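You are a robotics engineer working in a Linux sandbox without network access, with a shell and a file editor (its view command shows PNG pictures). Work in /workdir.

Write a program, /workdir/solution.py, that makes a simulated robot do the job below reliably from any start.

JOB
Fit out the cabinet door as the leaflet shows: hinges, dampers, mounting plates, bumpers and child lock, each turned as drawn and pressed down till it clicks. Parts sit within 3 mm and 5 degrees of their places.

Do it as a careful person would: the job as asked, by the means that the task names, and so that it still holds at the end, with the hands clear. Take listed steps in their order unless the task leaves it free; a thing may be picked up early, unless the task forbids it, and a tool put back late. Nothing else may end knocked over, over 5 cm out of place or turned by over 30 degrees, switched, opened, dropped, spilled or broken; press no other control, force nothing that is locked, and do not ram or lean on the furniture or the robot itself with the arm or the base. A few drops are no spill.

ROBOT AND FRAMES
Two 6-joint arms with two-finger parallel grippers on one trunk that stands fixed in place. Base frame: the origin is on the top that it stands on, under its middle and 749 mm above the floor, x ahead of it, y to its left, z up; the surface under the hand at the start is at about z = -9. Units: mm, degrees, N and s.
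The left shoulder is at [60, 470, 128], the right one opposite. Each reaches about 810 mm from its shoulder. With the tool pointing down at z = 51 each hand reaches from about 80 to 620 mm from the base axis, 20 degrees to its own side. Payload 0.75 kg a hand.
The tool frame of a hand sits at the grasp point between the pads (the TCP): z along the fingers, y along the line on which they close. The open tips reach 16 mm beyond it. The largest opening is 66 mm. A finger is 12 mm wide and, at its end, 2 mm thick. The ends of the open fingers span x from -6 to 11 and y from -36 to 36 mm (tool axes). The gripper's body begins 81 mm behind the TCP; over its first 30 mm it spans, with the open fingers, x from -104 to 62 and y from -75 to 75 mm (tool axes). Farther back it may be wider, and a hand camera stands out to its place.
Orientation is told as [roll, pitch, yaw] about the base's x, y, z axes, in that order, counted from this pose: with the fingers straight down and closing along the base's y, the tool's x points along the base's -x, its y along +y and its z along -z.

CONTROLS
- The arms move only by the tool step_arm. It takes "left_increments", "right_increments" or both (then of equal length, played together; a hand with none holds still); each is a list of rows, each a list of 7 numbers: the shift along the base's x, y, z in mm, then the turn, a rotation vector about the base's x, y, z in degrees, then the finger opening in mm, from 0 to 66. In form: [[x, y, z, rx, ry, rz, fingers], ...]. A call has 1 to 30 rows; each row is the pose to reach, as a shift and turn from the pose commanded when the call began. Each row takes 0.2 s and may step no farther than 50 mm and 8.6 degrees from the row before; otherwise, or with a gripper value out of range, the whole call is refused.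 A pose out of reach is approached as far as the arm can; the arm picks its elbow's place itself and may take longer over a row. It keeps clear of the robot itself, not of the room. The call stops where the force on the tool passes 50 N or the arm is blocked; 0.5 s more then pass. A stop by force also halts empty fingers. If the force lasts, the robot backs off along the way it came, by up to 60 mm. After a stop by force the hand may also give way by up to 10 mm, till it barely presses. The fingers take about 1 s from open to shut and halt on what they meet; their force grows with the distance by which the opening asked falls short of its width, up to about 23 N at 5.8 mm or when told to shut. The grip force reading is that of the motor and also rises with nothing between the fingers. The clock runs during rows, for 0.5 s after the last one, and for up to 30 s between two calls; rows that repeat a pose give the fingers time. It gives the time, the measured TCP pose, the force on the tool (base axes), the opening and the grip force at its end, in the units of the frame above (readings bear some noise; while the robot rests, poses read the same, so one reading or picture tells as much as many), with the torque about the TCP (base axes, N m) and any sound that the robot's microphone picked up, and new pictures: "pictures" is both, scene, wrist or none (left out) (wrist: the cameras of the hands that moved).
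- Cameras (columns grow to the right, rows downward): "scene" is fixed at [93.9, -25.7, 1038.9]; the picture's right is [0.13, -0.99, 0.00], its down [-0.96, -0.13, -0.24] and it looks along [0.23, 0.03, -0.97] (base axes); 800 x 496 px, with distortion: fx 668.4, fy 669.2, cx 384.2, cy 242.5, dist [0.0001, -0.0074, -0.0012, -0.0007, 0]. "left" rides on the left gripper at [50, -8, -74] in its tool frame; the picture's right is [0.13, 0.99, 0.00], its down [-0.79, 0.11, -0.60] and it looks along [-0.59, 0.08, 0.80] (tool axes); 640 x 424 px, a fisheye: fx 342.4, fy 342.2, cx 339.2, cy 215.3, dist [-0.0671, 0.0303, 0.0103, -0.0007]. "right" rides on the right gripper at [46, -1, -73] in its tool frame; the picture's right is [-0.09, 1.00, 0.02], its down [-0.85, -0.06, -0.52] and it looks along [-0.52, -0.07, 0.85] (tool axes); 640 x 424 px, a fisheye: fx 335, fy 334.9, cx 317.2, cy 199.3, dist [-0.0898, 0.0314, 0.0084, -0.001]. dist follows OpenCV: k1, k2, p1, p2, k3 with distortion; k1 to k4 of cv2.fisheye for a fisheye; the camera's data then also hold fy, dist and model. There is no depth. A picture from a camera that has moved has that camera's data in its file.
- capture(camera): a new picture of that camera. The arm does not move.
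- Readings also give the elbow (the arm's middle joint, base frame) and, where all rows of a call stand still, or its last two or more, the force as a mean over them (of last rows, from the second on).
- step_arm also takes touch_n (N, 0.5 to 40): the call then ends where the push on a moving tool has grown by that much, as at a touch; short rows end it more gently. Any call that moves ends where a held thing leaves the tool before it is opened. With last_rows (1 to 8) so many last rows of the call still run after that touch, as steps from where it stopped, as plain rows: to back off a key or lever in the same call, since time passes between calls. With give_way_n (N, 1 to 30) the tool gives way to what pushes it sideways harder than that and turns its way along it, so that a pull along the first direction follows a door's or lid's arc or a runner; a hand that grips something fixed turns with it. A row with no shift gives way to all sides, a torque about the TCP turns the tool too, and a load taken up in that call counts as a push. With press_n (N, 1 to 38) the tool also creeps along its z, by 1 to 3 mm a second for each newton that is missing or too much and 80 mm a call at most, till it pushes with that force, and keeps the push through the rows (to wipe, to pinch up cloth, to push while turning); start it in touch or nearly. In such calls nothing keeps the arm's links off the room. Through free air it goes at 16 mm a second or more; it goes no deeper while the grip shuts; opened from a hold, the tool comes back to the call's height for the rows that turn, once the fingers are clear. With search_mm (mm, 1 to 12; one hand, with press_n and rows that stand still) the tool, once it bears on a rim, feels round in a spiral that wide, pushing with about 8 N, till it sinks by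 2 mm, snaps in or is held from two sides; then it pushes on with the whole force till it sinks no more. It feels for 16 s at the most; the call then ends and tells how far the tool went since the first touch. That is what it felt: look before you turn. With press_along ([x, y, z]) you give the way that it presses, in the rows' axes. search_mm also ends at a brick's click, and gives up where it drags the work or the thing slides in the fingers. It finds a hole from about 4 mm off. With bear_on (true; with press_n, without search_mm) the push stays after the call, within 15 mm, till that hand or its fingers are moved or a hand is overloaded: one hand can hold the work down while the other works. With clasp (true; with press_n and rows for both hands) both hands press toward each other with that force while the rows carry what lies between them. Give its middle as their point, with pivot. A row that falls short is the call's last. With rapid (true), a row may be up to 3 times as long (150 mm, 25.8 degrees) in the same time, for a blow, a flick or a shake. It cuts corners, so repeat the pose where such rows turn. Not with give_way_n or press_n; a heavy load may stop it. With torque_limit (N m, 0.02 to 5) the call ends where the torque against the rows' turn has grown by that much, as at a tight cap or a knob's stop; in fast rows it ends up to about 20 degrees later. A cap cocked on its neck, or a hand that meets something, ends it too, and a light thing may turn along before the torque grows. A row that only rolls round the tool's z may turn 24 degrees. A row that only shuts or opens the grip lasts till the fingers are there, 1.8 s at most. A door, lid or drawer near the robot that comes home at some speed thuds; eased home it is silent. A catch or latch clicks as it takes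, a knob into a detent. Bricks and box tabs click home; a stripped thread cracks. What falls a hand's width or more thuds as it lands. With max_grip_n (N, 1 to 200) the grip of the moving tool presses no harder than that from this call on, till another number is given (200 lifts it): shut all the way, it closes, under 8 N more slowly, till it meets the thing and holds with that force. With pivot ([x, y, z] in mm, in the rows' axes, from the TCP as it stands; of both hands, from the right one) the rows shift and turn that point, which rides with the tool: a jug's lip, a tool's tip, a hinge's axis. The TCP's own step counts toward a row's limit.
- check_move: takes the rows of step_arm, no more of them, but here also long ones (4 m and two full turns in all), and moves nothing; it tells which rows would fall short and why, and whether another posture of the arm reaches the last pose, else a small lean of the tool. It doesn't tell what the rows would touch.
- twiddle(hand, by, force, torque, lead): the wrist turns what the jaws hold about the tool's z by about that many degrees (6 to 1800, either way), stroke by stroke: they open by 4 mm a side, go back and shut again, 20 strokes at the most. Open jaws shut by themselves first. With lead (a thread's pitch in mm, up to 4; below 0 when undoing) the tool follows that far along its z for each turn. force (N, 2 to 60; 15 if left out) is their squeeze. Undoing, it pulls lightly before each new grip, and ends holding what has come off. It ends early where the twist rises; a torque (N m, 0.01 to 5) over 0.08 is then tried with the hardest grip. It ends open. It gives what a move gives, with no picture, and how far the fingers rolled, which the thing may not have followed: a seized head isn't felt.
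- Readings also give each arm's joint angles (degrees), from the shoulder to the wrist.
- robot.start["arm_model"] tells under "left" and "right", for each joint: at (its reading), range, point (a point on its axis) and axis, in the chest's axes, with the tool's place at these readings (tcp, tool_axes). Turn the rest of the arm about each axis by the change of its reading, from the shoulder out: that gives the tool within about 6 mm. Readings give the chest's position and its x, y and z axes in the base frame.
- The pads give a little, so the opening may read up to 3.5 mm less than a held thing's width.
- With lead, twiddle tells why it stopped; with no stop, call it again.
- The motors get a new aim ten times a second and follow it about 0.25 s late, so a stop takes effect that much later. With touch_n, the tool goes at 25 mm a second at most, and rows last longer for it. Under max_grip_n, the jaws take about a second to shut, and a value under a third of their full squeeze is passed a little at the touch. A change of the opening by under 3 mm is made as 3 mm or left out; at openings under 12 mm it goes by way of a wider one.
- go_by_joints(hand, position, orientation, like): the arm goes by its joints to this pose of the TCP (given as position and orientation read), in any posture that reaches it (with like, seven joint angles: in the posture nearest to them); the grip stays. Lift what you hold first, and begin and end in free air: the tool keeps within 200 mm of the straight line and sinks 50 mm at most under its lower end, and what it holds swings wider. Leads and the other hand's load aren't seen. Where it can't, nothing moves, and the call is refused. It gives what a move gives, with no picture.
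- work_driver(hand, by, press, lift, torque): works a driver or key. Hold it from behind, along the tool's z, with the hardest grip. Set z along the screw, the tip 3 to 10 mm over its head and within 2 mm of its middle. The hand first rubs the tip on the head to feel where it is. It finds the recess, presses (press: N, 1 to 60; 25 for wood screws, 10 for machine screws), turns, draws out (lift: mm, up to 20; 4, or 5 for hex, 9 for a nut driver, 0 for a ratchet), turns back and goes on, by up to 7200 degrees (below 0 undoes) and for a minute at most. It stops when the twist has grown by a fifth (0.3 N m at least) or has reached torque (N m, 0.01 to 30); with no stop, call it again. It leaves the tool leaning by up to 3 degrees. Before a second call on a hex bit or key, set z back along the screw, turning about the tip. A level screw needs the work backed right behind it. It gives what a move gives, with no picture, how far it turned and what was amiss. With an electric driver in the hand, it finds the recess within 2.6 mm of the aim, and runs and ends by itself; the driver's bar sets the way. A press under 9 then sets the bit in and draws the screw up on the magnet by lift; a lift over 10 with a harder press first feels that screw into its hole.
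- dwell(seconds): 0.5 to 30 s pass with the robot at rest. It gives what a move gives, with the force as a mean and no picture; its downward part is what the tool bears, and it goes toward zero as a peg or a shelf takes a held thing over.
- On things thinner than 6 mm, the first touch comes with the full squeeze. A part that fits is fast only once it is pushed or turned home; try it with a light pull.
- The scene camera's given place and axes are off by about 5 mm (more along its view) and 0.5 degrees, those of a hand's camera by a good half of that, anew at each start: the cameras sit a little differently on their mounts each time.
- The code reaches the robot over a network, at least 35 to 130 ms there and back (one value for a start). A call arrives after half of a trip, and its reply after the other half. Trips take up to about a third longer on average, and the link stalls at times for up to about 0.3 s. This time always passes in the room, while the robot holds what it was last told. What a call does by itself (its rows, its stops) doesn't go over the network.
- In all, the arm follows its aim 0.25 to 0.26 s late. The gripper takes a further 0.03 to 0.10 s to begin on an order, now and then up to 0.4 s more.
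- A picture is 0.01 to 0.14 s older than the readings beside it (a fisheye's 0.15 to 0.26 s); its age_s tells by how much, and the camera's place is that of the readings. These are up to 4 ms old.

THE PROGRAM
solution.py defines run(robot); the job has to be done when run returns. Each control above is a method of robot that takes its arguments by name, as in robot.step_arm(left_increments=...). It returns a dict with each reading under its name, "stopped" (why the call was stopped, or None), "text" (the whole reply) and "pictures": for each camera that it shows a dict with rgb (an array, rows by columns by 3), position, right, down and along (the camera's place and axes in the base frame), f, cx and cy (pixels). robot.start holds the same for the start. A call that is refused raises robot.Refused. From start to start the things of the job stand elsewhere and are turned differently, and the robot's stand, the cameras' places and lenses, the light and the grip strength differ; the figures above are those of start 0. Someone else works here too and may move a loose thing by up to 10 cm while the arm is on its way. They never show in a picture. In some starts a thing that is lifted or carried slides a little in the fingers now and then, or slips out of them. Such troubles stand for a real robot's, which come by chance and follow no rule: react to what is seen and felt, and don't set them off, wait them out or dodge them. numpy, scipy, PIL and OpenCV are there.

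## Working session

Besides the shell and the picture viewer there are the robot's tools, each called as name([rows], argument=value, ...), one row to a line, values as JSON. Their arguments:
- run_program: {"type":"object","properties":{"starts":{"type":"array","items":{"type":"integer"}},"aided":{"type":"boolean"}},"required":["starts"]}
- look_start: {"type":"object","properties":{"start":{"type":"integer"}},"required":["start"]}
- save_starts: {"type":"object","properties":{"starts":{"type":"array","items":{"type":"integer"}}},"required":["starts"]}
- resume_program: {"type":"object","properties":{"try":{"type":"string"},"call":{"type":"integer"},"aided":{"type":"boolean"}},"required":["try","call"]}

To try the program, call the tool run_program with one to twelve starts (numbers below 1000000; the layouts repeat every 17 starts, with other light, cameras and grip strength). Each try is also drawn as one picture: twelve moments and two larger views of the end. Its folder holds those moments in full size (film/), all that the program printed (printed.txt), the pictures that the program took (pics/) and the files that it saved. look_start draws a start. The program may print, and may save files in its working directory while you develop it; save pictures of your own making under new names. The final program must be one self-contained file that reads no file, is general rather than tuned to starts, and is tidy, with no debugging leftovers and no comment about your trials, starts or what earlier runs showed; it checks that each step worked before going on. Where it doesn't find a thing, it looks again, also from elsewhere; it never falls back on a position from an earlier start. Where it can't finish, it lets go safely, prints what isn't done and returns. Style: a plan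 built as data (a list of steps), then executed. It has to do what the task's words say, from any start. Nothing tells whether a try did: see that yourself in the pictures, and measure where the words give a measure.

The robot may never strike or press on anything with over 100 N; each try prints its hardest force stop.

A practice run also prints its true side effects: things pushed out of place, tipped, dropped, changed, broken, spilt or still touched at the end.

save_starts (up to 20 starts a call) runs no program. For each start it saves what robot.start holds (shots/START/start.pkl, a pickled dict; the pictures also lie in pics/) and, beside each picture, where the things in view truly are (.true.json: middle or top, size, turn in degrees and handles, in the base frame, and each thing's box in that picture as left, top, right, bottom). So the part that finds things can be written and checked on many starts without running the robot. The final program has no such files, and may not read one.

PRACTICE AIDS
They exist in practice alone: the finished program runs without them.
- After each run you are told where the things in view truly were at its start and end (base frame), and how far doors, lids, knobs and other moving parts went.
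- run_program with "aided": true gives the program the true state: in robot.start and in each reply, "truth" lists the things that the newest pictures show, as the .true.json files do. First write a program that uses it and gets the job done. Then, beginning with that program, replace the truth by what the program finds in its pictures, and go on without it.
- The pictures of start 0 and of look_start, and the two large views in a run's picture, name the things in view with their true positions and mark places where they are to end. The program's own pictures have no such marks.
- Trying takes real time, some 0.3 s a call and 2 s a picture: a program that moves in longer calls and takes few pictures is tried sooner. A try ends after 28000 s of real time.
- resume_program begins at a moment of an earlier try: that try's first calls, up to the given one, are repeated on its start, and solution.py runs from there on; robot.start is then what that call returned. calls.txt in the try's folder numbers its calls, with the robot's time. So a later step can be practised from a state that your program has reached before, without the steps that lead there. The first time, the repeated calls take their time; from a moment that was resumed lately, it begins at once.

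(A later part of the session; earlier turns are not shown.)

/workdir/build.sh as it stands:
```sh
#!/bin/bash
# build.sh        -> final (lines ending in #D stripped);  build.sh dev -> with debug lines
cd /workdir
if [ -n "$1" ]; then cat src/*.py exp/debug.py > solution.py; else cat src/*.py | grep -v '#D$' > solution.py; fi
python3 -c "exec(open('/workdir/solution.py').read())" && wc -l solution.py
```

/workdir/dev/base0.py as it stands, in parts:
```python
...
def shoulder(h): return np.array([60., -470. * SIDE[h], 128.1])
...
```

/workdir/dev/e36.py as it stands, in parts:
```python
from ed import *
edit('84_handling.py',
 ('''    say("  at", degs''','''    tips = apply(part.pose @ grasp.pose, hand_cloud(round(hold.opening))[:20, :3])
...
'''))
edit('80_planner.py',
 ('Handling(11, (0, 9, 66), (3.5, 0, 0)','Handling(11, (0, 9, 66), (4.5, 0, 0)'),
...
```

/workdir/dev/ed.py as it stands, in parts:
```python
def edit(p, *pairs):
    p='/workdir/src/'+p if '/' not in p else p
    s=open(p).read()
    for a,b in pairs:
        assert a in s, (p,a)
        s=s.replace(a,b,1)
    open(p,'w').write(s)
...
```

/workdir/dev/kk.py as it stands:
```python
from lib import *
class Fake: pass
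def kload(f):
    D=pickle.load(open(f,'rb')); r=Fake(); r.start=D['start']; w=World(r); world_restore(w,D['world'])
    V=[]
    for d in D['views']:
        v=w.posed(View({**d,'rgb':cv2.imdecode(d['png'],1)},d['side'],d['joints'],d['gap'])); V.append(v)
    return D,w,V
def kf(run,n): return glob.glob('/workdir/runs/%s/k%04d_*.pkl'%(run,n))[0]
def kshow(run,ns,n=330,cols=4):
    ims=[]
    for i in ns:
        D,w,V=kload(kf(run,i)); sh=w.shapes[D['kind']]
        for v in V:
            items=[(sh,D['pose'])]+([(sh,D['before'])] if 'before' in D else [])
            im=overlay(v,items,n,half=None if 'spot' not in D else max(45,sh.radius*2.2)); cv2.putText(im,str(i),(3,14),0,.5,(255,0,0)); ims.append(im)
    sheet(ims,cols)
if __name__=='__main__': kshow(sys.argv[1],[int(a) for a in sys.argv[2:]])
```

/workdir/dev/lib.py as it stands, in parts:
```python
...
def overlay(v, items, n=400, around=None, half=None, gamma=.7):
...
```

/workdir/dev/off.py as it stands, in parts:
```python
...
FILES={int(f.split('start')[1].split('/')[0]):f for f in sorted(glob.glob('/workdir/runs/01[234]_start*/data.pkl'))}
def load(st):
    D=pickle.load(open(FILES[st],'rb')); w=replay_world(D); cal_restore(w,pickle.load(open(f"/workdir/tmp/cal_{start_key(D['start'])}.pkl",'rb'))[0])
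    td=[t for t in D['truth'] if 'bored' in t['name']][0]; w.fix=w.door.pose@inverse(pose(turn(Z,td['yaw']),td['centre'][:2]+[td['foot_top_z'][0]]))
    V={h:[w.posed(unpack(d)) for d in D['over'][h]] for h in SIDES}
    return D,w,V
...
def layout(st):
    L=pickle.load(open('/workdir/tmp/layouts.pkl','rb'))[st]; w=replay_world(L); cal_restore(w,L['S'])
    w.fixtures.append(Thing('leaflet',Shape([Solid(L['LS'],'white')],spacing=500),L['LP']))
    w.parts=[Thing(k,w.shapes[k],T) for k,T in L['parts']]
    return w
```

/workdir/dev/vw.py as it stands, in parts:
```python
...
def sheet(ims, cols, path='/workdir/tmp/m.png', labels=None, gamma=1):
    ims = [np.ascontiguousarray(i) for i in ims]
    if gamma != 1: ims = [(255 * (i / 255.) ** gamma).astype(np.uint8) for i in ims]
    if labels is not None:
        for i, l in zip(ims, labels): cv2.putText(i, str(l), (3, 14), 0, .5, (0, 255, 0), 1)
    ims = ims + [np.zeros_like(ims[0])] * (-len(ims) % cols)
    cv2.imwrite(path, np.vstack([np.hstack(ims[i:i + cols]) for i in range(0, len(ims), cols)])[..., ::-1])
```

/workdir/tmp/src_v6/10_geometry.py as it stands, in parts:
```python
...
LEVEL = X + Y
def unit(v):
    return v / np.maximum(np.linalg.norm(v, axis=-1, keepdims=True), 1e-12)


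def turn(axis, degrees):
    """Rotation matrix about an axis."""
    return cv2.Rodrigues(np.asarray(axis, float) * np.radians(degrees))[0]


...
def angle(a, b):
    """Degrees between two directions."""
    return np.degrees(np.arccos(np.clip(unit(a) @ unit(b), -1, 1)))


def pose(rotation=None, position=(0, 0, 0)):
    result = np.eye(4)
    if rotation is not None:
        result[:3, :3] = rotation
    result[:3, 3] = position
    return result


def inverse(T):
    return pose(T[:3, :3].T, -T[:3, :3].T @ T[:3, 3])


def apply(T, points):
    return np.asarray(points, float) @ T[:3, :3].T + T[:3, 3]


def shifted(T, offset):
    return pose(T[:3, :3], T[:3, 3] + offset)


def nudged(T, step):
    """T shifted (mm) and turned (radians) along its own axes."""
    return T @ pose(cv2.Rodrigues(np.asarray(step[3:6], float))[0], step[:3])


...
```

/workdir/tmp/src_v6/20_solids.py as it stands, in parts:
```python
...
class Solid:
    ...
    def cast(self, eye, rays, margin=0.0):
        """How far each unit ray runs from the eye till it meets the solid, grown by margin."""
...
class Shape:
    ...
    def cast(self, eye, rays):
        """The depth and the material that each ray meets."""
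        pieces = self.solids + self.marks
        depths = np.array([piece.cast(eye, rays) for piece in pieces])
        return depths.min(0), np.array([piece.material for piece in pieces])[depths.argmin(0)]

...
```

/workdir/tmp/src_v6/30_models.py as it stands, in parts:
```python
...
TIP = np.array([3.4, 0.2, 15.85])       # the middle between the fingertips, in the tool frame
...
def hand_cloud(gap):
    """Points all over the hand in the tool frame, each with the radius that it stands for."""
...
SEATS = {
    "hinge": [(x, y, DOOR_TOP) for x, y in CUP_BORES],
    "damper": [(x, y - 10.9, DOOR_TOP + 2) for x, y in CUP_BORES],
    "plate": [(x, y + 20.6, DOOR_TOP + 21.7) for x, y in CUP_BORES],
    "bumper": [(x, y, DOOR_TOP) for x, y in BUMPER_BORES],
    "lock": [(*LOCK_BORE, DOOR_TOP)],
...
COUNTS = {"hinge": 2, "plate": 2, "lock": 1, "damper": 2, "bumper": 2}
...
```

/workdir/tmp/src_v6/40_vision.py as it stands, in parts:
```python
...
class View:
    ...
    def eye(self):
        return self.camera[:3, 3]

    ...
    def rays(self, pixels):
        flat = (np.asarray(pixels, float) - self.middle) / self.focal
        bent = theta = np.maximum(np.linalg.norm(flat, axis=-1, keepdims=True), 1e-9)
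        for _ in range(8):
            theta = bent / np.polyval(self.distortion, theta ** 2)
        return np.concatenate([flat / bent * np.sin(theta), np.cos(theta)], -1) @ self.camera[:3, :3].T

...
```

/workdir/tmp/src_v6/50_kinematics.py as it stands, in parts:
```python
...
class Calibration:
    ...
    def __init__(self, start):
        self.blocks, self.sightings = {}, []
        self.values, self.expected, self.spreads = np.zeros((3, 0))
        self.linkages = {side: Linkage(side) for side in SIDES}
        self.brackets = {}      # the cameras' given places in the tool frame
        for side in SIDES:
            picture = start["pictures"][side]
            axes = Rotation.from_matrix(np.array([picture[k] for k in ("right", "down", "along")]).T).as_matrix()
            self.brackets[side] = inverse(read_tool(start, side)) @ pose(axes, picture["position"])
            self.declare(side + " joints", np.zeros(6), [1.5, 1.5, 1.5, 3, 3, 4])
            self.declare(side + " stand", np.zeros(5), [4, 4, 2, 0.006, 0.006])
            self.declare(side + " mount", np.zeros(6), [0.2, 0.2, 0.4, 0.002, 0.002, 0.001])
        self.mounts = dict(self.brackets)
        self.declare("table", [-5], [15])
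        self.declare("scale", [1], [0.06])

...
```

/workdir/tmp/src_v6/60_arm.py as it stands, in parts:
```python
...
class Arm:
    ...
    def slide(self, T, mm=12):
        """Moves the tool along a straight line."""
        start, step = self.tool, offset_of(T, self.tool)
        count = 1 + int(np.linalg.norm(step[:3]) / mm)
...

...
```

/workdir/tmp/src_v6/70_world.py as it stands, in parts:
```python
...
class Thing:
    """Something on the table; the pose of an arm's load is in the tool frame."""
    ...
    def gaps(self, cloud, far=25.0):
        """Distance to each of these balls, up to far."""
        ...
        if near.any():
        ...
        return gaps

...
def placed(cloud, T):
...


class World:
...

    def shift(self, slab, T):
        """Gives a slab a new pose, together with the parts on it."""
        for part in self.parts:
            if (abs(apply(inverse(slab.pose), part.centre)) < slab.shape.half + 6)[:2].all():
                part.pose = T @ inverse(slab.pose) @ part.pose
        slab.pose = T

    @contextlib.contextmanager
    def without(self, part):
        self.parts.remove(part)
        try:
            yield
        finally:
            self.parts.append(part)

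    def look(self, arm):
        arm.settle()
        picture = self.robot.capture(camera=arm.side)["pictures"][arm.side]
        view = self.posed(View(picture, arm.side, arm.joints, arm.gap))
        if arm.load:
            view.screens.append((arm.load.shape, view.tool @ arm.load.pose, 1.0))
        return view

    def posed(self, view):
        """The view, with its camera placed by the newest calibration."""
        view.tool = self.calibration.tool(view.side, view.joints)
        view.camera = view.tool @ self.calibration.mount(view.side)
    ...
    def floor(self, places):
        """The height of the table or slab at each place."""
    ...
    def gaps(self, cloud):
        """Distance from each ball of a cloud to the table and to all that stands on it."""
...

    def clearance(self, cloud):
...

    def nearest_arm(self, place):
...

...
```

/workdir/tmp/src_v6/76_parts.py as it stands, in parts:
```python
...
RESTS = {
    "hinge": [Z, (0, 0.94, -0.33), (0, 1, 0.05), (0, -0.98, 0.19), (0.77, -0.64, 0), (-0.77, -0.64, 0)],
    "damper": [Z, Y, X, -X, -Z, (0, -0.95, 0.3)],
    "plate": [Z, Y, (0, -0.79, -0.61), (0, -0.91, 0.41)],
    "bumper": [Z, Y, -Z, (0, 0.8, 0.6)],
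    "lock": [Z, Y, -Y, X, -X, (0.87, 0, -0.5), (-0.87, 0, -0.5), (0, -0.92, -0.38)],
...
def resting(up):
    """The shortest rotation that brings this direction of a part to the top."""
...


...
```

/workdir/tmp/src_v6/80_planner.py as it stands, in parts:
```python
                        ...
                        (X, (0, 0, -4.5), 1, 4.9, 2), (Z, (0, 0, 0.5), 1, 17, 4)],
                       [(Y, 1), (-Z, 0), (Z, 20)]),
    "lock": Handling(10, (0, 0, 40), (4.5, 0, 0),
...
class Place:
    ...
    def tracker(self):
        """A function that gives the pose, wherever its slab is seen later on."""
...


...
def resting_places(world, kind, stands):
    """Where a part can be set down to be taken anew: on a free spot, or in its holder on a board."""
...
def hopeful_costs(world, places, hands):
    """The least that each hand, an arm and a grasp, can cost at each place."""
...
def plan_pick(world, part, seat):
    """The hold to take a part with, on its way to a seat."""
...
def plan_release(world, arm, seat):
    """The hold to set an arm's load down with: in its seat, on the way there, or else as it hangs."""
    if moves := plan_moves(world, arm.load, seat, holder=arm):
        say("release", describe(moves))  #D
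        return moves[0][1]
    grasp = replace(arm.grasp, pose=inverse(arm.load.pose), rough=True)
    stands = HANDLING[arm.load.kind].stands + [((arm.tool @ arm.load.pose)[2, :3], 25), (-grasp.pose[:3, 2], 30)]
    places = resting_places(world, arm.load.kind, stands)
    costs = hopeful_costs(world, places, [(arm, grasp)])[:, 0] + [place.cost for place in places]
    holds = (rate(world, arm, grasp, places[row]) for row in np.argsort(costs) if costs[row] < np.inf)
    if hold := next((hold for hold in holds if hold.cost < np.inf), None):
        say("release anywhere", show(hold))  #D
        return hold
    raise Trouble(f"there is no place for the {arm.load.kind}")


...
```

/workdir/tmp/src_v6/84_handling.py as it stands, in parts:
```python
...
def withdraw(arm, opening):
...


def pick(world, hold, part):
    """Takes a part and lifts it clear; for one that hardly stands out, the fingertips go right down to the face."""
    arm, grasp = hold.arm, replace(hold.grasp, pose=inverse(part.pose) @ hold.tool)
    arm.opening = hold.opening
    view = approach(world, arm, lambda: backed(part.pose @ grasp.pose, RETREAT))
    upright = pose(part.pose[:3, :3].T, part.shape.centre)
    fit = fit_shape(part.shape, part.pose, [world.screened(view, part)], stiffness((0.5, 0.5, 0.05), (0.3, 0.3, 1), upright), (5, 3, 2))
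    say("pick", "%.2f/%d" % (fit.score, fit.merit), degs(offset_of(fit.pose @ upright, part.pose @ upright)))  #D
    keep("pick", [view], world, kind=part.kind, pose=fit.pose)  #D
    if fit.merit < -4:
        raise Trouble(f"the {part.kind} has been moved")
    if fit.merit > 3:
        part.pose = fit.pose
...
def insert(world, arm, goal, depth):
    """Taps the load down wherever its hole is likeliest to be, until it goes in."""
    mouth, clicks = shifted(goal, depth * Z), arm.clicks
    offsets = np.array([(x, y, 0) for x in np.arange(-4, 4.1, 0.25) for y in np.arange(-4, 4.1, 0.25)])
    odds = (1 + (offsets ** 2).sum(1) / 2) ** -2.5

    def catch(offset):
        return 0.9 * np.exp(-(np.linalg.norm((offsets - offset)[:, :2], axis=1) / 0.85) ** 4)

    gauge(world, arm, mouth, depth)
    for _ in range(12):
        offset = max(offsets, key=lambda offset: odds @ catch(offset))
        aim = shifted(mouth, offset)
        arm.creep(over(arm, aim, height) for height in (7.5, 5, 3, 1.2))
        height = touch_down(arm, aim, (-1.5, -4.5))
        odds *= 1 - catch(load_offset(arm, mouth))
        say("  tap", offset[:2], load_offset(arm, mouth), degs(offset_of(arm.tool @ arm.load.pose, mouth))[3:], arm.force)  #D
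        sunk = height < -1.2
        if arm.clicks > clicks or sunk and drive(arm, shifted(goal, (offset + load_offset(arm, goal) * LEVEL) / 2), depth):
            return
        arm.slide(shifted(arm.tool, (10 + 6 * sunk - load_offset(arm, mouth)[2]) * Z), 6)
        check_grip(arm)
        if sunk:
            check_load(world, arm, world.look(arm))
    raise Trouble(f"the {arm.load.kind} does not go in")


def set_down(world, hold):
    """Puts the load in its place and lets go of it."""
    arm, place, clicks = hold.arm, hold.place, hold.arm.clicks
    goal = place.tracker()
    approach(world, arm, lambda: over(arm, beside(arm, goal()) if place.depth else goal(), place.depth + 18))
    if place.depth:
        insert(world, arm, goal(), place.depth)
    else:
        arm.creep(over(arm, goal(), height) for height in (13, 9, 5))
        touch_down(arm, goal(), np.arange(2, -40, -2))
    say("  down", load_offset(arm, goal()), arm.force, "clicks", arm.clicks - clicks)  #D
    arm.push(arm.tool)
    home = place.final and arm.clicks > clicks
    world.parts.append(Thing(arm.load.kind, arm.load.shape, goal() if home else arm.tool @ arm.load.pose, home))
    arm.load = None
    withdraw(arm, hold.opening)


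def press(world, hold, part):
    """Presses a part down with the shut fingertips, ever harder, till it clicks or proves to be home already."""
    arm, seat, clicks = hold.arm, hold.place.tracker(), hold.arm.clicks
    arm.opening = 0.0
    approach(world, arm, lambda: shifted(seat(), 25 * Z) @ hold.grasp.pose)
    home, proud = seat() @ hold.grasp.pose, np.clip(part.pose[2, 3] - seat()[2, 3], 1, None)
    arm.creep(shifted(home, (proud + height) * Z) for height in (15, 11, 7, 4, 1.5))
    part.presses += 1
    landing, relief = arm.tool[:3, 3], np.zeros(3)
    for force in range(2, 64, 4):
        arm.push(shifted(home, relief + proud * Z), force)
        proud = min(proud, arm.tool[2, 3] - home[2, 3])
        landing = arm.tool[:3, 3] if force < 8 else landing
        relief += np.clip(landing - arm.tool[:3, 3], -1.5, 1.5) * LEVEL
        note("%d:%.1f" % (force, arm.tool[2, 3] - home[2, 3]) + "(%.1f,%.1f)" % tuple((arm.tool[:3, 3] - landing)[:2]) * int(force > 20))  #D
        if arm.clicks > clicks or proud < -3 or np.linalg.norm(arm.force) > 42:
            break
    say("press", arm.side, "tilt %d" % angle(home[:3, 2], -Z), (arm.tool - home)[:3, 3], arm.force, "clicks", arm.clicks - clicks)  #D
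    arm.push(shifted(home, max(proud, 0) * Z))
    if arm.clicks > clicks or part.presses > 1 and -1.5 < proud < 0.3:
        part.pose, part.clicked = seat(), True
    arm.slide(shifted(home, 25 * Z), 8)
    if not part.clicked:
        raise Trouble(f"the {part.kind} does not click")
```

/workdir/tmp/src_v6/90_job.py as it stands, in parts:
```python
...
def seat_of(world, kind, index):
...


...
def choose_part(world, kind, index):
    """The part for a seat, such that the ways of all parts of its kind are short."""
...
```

```bash
cd /workdir && ./lg 028_start322 '1,$' 200 | sed -n '/first mounting/,/second mounting/p'
```

```text
 957 626 ===== fit the first mounting plate 
 975 638 examine [319 376 50.] plate 4 1 0.57/78/104 up [0 0 1.] off [-0.3 0.2 0.2 0.4 0.1 -0.3] 
 975 638 plan L11 (324,377)up+0+0+1 t30^ o7 c0.6 > SEAT t30^ o7 c0.7 
 989 645 pick 0.53/17 [0.1 -0.1 0 0.1 -0.6 0.1] 
 996 652 at [0.4 0.3 0.1 -0.1 0.2 0 ] [7 -0.7 -1.7] 
 998 653 shut [0.5 0.5 0 -0.3 0.1 0.2] [6.9 -1.5 0.5] gap 9.7/10.6 
1001 656 load 0.63/20 [0.4 0.2 -0.4 -0.4 -1.3 0 ] gap 9.7 {still 0.57/16}
1001 656 release L11 > SEAT t28^ o7 c0.7 
1012 660 load 0.70/25 gap 9.7 
1015 664 load 0.70/26 gap 9.7 
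1023 672 gauge [1.3 -3.7 -0.7] sight -1.00 [6.9 -5.5 9.1] 
1031 680 tap [0 0.] [0.2 -0.3 -0.3] [0.3 0.2 0 ] [3.1 -4.4 -0.9] 
1039 687 tap [-0.2 0.5] [-1 -1 -1.2] [0.2 0.1 0.1] [11 -11.6 1.6] 
1046 694 tap [-0.2 0.5] [0.2 -0.6 -0.3] [0.5 0.3 0.3] [9.7 -10.9 1.1] 
1053 700 tap [-0.2 0.8] [-0.2 0 1.6] [0.2 -0.2 0.1] [10.3 -11.7 1 ] 
1060 707 tap [0.2 1 ] [-0.1 0.2 0 ] [0.3 0.1 0 ] [9.7 -11.4 3.5] 
1068 714 tap [0.8 0.8] [1 -1.6 -0.6] [0.8 -0.1 0.2] [3.8 -5 8.8] 
1076 721 tap [0.8 0.8] [3.2 1.6 -0.2] [0.2 0.4 0.6] [8.6 -10.6 3.2] 
1083 728 tap [0.8 0.8] [1.3 -0.1 -0.1] [0.4 0.2 0.1] [9.7 -10.6 2.8] 
1091 735 tap [0.2 1.2] [0.7 0.5 -0.4] [0.5 0.1 0.2] [9.5 -13.2 2 ] 
1098 742 tap [-0.8 1 ] [-0.9 0.1 -0.5] [0.3 0 0.1] [10.2 -11.7 3.1] 
1105 749 tap [-0.2 1.5] [-0.4 2.3 -0.3] [0.1 0.2 0.1] [-2.5 1.3 -3.5] 
1114 756 tap [-0.5 1.2] [1 -1.4 -0.6] [0.7 0.3 0 ] [-0.5 -0.1 4.2] 
1115 757 TROUBLE the plate does not go in 
1116 759 load 0.71/22 [0.6 -0.1 0.6 0.1 6.1 -0.3] gap 9.7 {still 0.32/-1}
1116 759 TROUBLE the plate has slid in the fingers 
1117 761 load 0.71/23 gap 9.7 {still 0.71/23}
1117 761 release L11 > SEAT t35^ o7 c1.5 
1121 764 load 0.73/24 gap 9.7 
1124 767 load 0.73/24 gap 9.7 
1132 775 gauge [0.7 -2.2 -0.1] sight -1.00 [2.1 -1.7 6.2] 
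1141 783 tap [0 0.] [-0.3 -0.4 -5.6] [-0.1 -0.1 0.1] [-0.6 1.2 2.6] 
1153 794 down [-1.1 -1.8 3.5] [-0.7 -0.4 11.8] clicks 0 {0:33.0(0.4,0.5) 0:27.5(0.7,0.4) 0:21.9(0.3,0.6) 0:16.5(0.3,0.8) 0:11.6(0.8,1.1) 0:5.7(0.6,1.0) 0:3.6(0.3,2.4) 3:3.5(0.3,3.1) 7:3.5(0.7,3.2) 10:
1187 811 examine [417 -43 73.] plate 4 2 0.46/32/56 up [0 0 1.] off [-0.8 -3.4 -1.5 -3.6 0.3 -0.5] 
1215 829 press right tilt 9 [-1.9 -3.7 -0.1] [-7.5 -10.1 25.4] clicks 1 {2:1.9 6:1.9 10:1.7 14:1.4 18:1.3 22:1.2(-0.3,-0.9) 26:0.8(-0.4,-1.7) 30:0.3(-0.3,-2.2) <heard: snap> 34:-0.1(-0.4,-1.4)}
1222 831 ===== fit the second mounting plate 
```

```bash
cd /workdir/dev && export OMP_NUM_THREADS=1 OPENBLAS_NUM_THREADS=1 && ../lg 028_start324 '1,$' 130 | awk '$1>1300 && $1<2000' | grep " load " | grep still; cat > g5.py <<'EOF'
from kk import *
ims=[]
for n in (887,936,987,1179,1319,1368):
    D,w,V=kload(kf('028_start324',n)); v=V[0]; arm=[a for a in w.arms if a.load][0]
    for nm,P in (('before',D['before']),('fit',D['pose'])):
        G=inverse(P)@v.tool
        print(n,nm,'tip in part',apply(G,TIP),'along',G[:3,2],'closing',G[:3,1], 'w',arm.grasp.width)
    ims.append(overlay(v,[(w.shapes['bumper'],D['pose']),(w.shapes['bumper'],D['before'])],330,half=60))
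    arm.load.pose=inverse(G)
    places=resting_places(w,'bumper',[(Y,1)])
    print('   n places',len(places),'finite',np.isfinite(hopeful_costs(w,places,[(arm,replace(arm.grasp,pose=G))])).sum(), 'min tilt',min(angle((p.pose@G)[:3,2],-Z) for p in places), 'low',max((apply(p.pose@G,hand_cloud(round(arm.grasp.width+5))[:,:3])[:,2]-hand_cloud(round(arm.grasp.width+5))[:,3]).min()-w.floor(p.pose[:3,3]) for p in places))
sheet(ims,3)
EOF
python3 g5.py
```

```text
1316 887 load 0.52/5 gap 11.4 {still 0.52/5}
1384 936 load 0.63/9 gap 11.6 {still 0.63/9}
1455 987 load 0.63/9 [0.4 0.1 0.2 0.2 -1.7 0.4] gap 11.6 {still 0.38/1}
1522 1035 load 0.69/10 [-1 0.1 -1.5 -0.3 -2.1 -0.8] gap 11.6 {still 0.21/-4}
1589 1084 load 0.68/10 [-0.3 0.1 -0.2 0 -1.7 -0.1] gap 11.6 {still 0.56/7}
1654 1131 load 0.60/7 gap 11.4 {still 0.60/7}
1718 1179 load 0.57/6 gap 11.3 {still 0.57/6}
1792 1227 load 0.65/8 gap 11.4 {still 0.65/8}
1857 1273 load 0.65/8 [1.7 -0.2 -2.9 -0.9 -0.5 1.3] gap 11.7 {still 0.44/3}
1922 1319 load 0.61/7 gap 11.6 {still 0.61/7}
1997 1368 load 0.59/7 [-0.3 0.1 -0.2 -0.3 -1.3 -0.4] gap 11.6 {still 0.45/3}
887 before tip in part [-0.39  0.67  3.77] along [-0.32  0.56  0.77] closing [-0.87 -0.5  -0.  ] w 12.4
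887 fit tip in part [-0.4   0.68  3.76] along [-0.32  0.56  0.77] closing [-0.87 -0.5   0.  ] w 12.4
   n places 192 finite 0 min tilt 123.76749744233449 low -177.5372637809585
936 before tip in part [-0.84  1.46  3.72] along [-0.38  0.67  0.64] closing [-0.87 -0.5   0.  ] w 12.6
936 fit tip in part [-0.83  1.43  3.74] along [-0.38  0.67  0.64] closing [-0.87 -0.5   0.  ] w 12.6
   n places 192 finite 0 min tilt 131.69712591523276 low -200.01306634126175
987 before tip in part [-0.09  0.34  3.48] along [-0.2   0.74  0.65] closing [-0.97 -0.26 -0.  ] w 12.6
987 fit tip in part [-0.32  0.69  3.33] along [-0.19  0.72  0.67] closing [-0.97 -0.26  0.01] w 12.6
   n places 192 finite 0 min tilt 135.96114941816174 low -209.81963795273617
1179 before tip in part [1.7  0.98 3.11] along [0.67 0.39 0.64] closing [ 0.5  -0.87 -0.  ] w 12.3
1179 fit tip in part [1.7  0.97 3.12] along [0.67 0.39 0.64] closing [ 0.5  -0.87  0.  ] w 12.3
   n places 192 finite 0 min tilt 112.68787393078343 low -132.6181596606922
1319 before tip in part [-0.23  0.84  3.69] along [-0.2   0.74  0.64] closing [ 0.97  0.26 -0.  ] w 12.6
1319 fit tip in part [-0.24  0.84  3.69] along [-0.2   0.74  0.64] closing [ 0.97  0.26 -0.  ] w 12.6
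   n places 192 finite 0 min tilt 137.63448166661766 low -209.6604826151732
1368 before tip in part [-0.17 -0.63  4.33] along [-0.17 -0.62  0.76] closing [ 0.97 -0.26 -0.  ] w 12.6
1368 fit tip in part [ 0.02 -0.27  4.41] along [-0.16 -0.61  0.78] closing [ 0.97 -0.26 -0.01] w 12.6
   n places 192 finite 67 min tilt 52.61853122400784 low -0.31364441675643917
```

View /workdir/tmp/m.png

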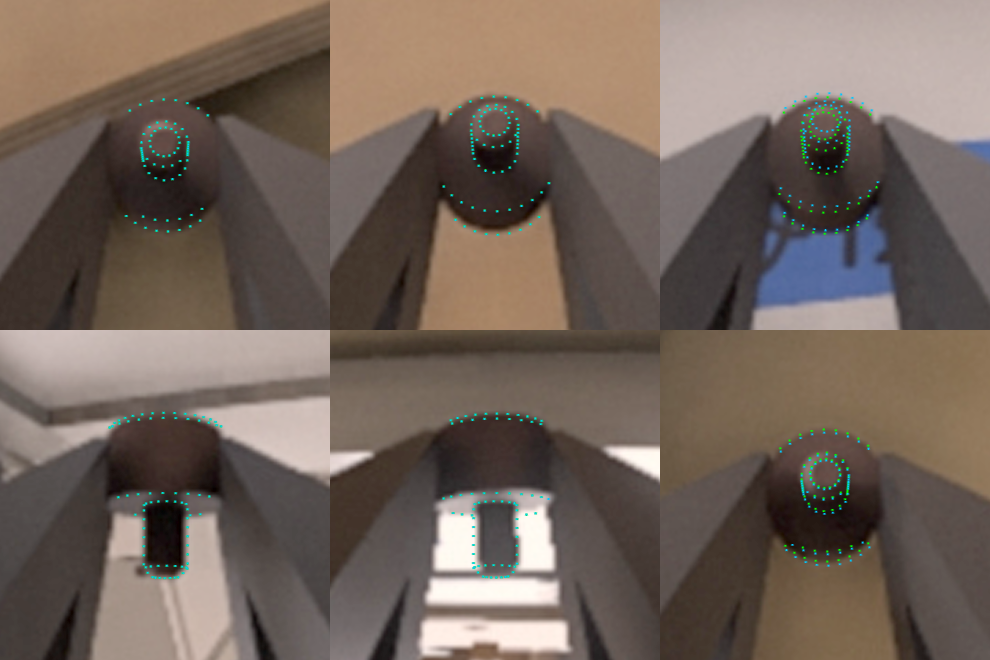

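```bash
cd /workdir/dev && export OMP_NUM_THREADS=1 OPENBLAS_NUM_THREADS=1 && cat > e37.py <<'EOF'
from ed import *
edit('84_handling.py',
('''    arm, grasp = hold.arm, replace(hold.grasp, pose=inverse(part.pose) @ hold.tool)
    arm.opening = hold.opening
''','''    arm, grasp = hold.arm, hold.grasp
    arm.opening, part.pose = hold.opening, hold.place.pose
'''),
('''    for _ in range(12):
        offset = max(offsets''','''    for tap in range(1, 13):
        offset = max(offsets'''),
('''        if sunk:
            check_load''','''        if sunk or tap % 4 == 0:
            check_load'''),
('''def set_down(world, hold):''','''@contextlib.contextmanager
def listening(hold, part, clicks):
    """Marks a part as home in its seat if, by the end, the arm has heard more than so many clicks."""
    seat = hold.place.tracker()
    try:
        yield
    finally:
        if hold.place.final and hold.arm.clicks > clicks:
            part.pose, part.clicked = seat(), True


def set_down(world, hold):'''))
EOF
cat ed.py | head -20
```

```text
def edit(p, *pairs):
    p='/workdir/src/'+p if '/' not in p else p
    s=open(p).read()
    for a,b in pairs:
        assert a in s, (p,a)
        s=s.replace(a,b,1)
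    open(p,'w').write(s)
def between(p, a, b, new):
    p='/workdir/src/'+p if '/' not in p else p
    s=open(p).read(); i=s.index(a); j=s.index(b,i) if b else len(s)
    open(p,'w').write(s[:i]+new+s[j:])
```

```bash
cd /workdir/dev && export OMP_NUM_THREADS=1 OPENBLAS_NUM_THREADS=1 && cat > e37.py <<'EOF'
from ed import *
edit('84_handling.py',
('''    arm, grasp = hold.arm, replace(hold.grasp, pose=inverse(part.pose) @ hold.tool)
    arm.opening = hold.opening
''','''    arm, grasp = hold.arm, hold.grasp
    arm.opening, part.pose = hold.opening, hold.place.pose
'''),
('''    for _ in range(12):
        offset = max(offsets''','''    for tap in range(1, 13):
        offset = max(offsets'''),
('''        if sunk:
            check_load''','''        if sunk or tap % 4 == 0:
            check_load'''),
('''    home = place.final and arm.clicks > clicks
    world.parts.append(Thing(arm.load.kind, arm.load.shape, goal() if home else arm.tool @ arm.load.pose, home))
    arm.load = None
    withdraw(arm, hold.opening)
''','''    part, arm.load = replace(arm.load, pose=arm.tool @ arm.load.pose), None
    world.parts.append(part)
    try:
        withdraw(arm, hold.opening)
    finally:
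        if place.final and arm.clicks > clicks:
            part.pose, part.clicked = goal(), True
'''),
('''    if arm.clicks > clicks or part.presses > 1 and -1.5 < proud < 0.3:
        part.pose, part.clicked = seat(), True
    arm.slide(shifted(home, 25 * Z), 8)
''','''    try:
        arm.slide(shifted(home, 25 * Z), 8)
    finally:
        if arm.clicks > clicks or part.presses > 1 and -1.5 < proud < 0.4 * (part.presses - 1):
            part.pose, part.clicked = seat(), True
'''))
edit('80_planner.py', ('[(Y, 1), (-Z, 0), (Z, 20)]', '[(Y, 1), (-Y, 1), (-Z, 0), (Z, 20)]'))
EOF
python3 e37.py && cat g3.py; cat ../runs/02[5-8]*/log.txt | grep ' press ' | grep -o '[0-9]*:[-0-9.]*\(([^)]*)\)\? <heard: snap> [0-9]*:[-0-9.]*' | sed 's/([^)]*)//; s/<heard: snap>//; s/:/ /g' | python3 -c "
import sys, numpy as np
A=np.array([l.split() for l in sys.stdin],float); print(len(A)); print(np.percentile(A,[0,2,10,50,90,98,100],axis=0))"
```

```text
from off import *
from multiprocessing import Pool
def job(a):
    seed,kind,up=a; rng=np.random.default_rng(seed); st=rng.choice(list(FILES)); w=layout(st); sh=w.shapes[kind]
    for k,seats in SEATS.items():
        if k==kind: break
        for i in range(len(seats)):
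            p=choose_part(w,k,i); p.pose=seat_of(w,k,i).pose; p.clicked=True
    i=rng.integers(COUNTS[kind]); p=choose_part(w,kind,i); seat=seat_of(w,kind,i); t0=time.time()
    with w.without(p):
        while True:
            xy=rng.uniform((170,-430),(480,430)); R=turn(Z,rng.uniform(0,360))@resting(up)
            T=pose(R,np.r_[xy,w.floor(xy)-(sh.corners@R[2]).min()])
            if -.5<w.clearance(placed(sh.cloud,T))<.5 and np.linalg.norm(w.nearest_arm(T[:3,3]).linkage.shoulder[:2]-xy)<600: break
        p.pose=T; M=plan_moves(w,p,seat); hard=not M or M[0][0].cost>4
        if hard: M=plan_moves(w,p,seat,rough_grasps(w,p))
    worst=max([h.cost for m in M for h in m]+[0]); tilt=max([angle(h.tool[:3,2],-Z) for m in M for h in m]+[0])
    return 'L%d %s %s %.0fs n%d c%.1f t%.0f '%(st%17,kind,np.round(up,1),time.time()-t0,len(M),worst,tilt)+('NO PLAN %s seed %d'%(xy.round(),seed) if not M else describe(M) if worst>5 or len(M)>4 else '')
if __name__=='__main__':
    J=[(k,u) for k in RESTS for u in RESTS[k]]*2
    with Pool() as p: R=p.map(job,[(int(sys.argv[1])+i,*j) for i,j in enumerate(J)],1)
    n=len(R)//2
    for a,b in zip(R[:n],R[n:]): print(a,'  ||',b.split(']',1)[1])
183
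[[ 2.    -0.6    6.    -1.4  ]
 [ 2.    -0.2    6.    -0.9  ]
 [ 2.     0.3    6.    -0.5  ]
 [14.     1.1   18.     0.1  ]
 [26.     1.5   30.     0.58 ]
 [30.     1.7   34.     0.936]
 [38.     2.1   42.     1.1  ]]
```

```bash
cd /workdir/dev && export OMP_NUM_THREADS=1 OPENBLAS_NUM_THREADS=1 && cat > g6.py <<'EOF'
"""whole regrasp chains with noisy picks: g6.py SEED [kind]"""
from off import *
import lib
lib.say=lambda *a: LOGS.append(' '.join(map(str,a)))
LOGS=[]
def job(seed,kind,up):
    rng=np.random.default_rng(seed); st=rng.choice(list(FILES)); w=layout(st); sh=w.shapes[kind]; LOGS.clear()
    for k,seats in SEATS.items():
        if k==kind: break
        for i in range(len(seats)):
            p=choose_part(w,k,i); p.pose=seat_of(w,k,i).pose; p.clicked=True
    i=rng.integers(COUNTS[kind]); p=choose_part(w,kind,i); seat=seat_of(w,kind,i); t0=time.time()
    with w.without(p):
        while True:
            xy=rng.uniform((170,-430),(480,430)); R=turn(Z,rng.uniform(0,360))@resting(up)
            T=pose(R,np.r_[xy,w.floor(xy)-(sh.corners@R[2]).min()])
            if -.5<w.clearance(placed(sh.cloud,T))<.5 and np.linalg.norm(w.nearest_arm(T[:3,3]).linkage.shoulder[:2]-xy)<600: break
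        p.pose=T
    n=0; res='LOOP'
    try:
        for n in range(1,9):
            h=plan_pick(w,p,seat); arm=h.arm; w.parts.remove(p)
            G=nudged(h.grasp.pose@pose(None,TIP),rng.normal(size=6)*[.8,0,.9,.003,.025,.003]+[0,0,.5,0,0,0])@pose(None,-TIP)
            arm.load=Thing(kind,sh,inverse(G)); arm.grasp=replace(h.grasp)
            r=plan_release(w,arm,seat); arm.load=None
            if r.place.final: res='ok'; break
            c=pose(None,sh.centre); P=nudged(r.place.pose@c,rng.normal(size=6)*np.r_[[.25]*3,[.2/sh.radius]*3])@inverse(c)
            if not r.place.depth: P=shifted(P,rng.normal(size=3)*LEVEL)
            p=Thing(kind,sh,P); w.parts.append(p)
    except Trouble as e: res=str(e)
    first=LOGS[0].count('|')+1 if LOGS else 0
    print('s%d L%d %s %s %.0fs plan %d took %d %s'%(seed,st%17,kind,np.round(up,1),time.time()-t0,first,n,res),flush=True)
    if n>first+1 or res!='ok' or any('anywhere' in l for l in LOGS): print('\n'.join('     '+l[:200] for l in LOGS[:6]))
if __name__=='__main__':
    J=[(k,u) for k in RESTS for u in RESTS[k] if k in sys.argv[2:] or not sys.argv[2:]]
    J=(J*30)[:max(len(J),12)]
    for i,j in enumerate(J): job(int(sys.argv[1])+i,*j)
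EOF
timeout 570 python3 g6.py 0
```

```text
s0 L14 hinge [0. 0. 1.] 2s plan 1 took 1 ok
s1 L8 hinge [ 0.   0.9 -0.3] 9s plan 2 took 2 ok
s2 L14 hinge [0. 1. 0.] 1s plan 1 took 1 ok
s3 L13 hinge [ 0.  -1.   0.2] 4s plan 2 took 2 ok
s4 L12 hinge [ 0.8 -0.6  0. ] 4s plan 2 took 2 ok
s5 L11 hinge [-0.8 -0.6  0. ] 3s plan 2 took 2 ok
s6 L6 damper [0. 0. 1.] 5s plan 1 took 1 ok
s7 L16 damper [0. 1. 0.] 10s plan 2 took 2 ok
s8 L12 damper [1. 0. 0.] 22s plan 3 took 3 ok
s9 L6 damper [-1. -0. -0.] 9s plan 2 took 2 ok
s10 L13 damper [-0. -0. -1.] 14s plan 3 took 3 ok
s11 L1 damper [ 0.  -1.   0.3] 9s plan 2 took 2 ok
s12 L10 plate [0. 0. 1.] 5s plan 2 took 2 ok
s13 L15 plate [0. 1. 0.] 9s plan 3 took 3 ok
s14 L1 plate [ 0.  -0.8 -0.6] 6s plan 2 took 2 ok
s15 L15 plate [ 0.  -0.9  0.4] 3s plan 1 took 1 ok
s16 L9 bumper [0. 0. 1.] 5s plan 1 took 1 ok
s17 L12 bumper [0. 1. 0.] 5s plan 1 took 1 ok
s18 L15 bumper [-0. -0. -1.] 14s plan 2 took 2 ok
s19 L10 bumper [0.  0.8 0.6] 5s plan 1 took 1 ok
s20 L15 lock [0. 0. 1.] 2s plan 1 took 1 ok
s21 L4 lock [0. 1. 0.] 4s plan 2 took 2 ok
s22 L13 lock [-0. -1. -0.] 3s plan 1 took 1 ok
s23 L7 lock [1. 0. 0.] 2s plan 1 took 1 ok
s24 L5 lock [-1. -0. -0.] 2s plan 1 took 1 ok
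s25 L8 lock [ 0.9  0.  -0.5] 5s plan 2 took 2 ok
s26 L14 lock [-0.9  0.  -0.5] 5s plan 2 took 2 ok
s27 L7 lock [ 0.  -0.9 -0.4] 11s plan 3 took 3 ok
```

```bash
cd /workdir/dev && export OMP_NUM_THREADS=1 OPENBLAS_NUM_THREADS=1 && (for s in 100 200 300 400; do python3 g6.py $s; done; for s in 500 520 540; do python3 g6.py $s bumper; done; for s in 600 620; do python3 g6.py $s damper; done; for s in 700 720; do python3 g6.py $s plate; done) > ../tmp/g6.txt 2>&1; echo done
```

```text
Still running in the background as job /tmp/bash_jobs.1000/81ef0311f126 (pid 10815).
```

```bash
cd /workdir && grep -c "^s" tmp/g6.txt; grep -B1 "^     " tmp/g6.txt | cut -c1-220; grep "^s" tmp/g6.txt | grep -v "ok$"; grep "^s" tmp/g6.txt | grep -o "took [0-9]" | sort | uniq -c
```

```text
196
s525 L11 bumper [0. 1. 0.] 6s plan 0 took 1 there is no way to bring the bumper to its seat
s604 L2 damper [-0. -0. -1.] 7s plan 0 took 1 there is no way to bring the damper to its seat
     83 took 1
    100 took 2
     13 took 3
```

```bash
cd /workdir/dev && export OMP_NUM_THREADS=1 OPENBLAS_NUM_THREADS=1 && cat > g7.py <<'EOF'
from off import *
def scene(seed,kind,up):
    rng=np.random.default_rng(seed); st=rng.choice(list(FILES)); w=layout(st); sh=w.shapes[kind]
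    for k,seats in SEATS.items():
        if k==kind: break
        for i in range(len(seats)):
            p=choose_part(w,k,i); p.pose=seat_of(w,k,i).pose; p.clicked=True
    i=rng.integers(COUNTS[kind]); p=choose_part(w,kind,i); seat=seat_of(w,kind,i); t0=time.time()
    with w.without(p):
        while True:
            xy=rng.uniform((170,-430),(480,430)); R=turn(Z,rng.uniform(0,360))@resting(up)
            T=pose(R,np.r_[xy,w.floor(xy)-(sh.corners@R[2]).min()])
            if -.5<w.clearance(placed(sh.cloud,T))<.5 and np.linalg.norm(w.nearest_arm(T[:3,3]).linkage.shoulder[:2]-xy)<600: break
        p.pose=T
    return w,p,seat
def top(w,c,half=60,n=300):
    g=np.linspace(-half,half,n); U,V=np.meshgrid(g,g); eye=c+3000*Z; rays=unit(np.c_[c[0]-V.ravel(),c[1]-U.ravel(),0*U.ravel()]-eye)
    d=np.min([t.shape.cast(apply(inverse(t.pose),eye),rays@t.pose[:3,:3])[0] for t in w.things],0); h=np.clip(eye[2]+np.minimum(d,1e5)*rays[:,2]-w.table,0,70)
    return cv2.applyColorMap((h.reshape(n,n)*3.6).astype(np.uint8),cv2.COLORMAP_TURBO)
if __name__=='__main__':
    ims=[]
    for a in ((525,'bumper',Y),(604,'damper',-Z)):
        w,p,seat=scene(*a); print(p.centre,[(t.kind,t.gaps(placed(p.shape.cloud,p.pose)).min().round(1)) for t in w.things if t is not p and t.gaps(placed(p.shape.cloud,p.pose)).min()<25]); ims.append(top(w,p.centre))
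    sheet(ims,2)
EOF
python3 g7.py
```

```text
[ 180.78 -420.93   -1.52] []
[ 173.85 -422.17    3.56] [('right board', np.float64(20.4)), ('robot', np.float64(12.0))]
```

View /workdir/tmp/m.png

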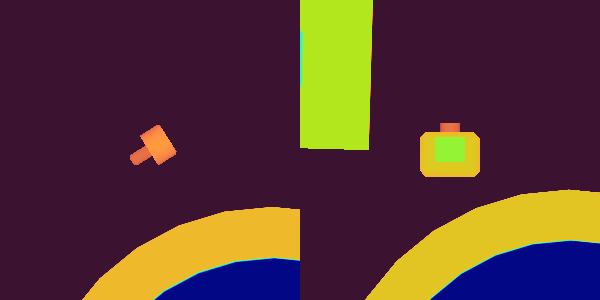

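```bash
cd /workdir && touch tmp/DROP && ./build.sh dev
```

```text
2400 solution.py
```

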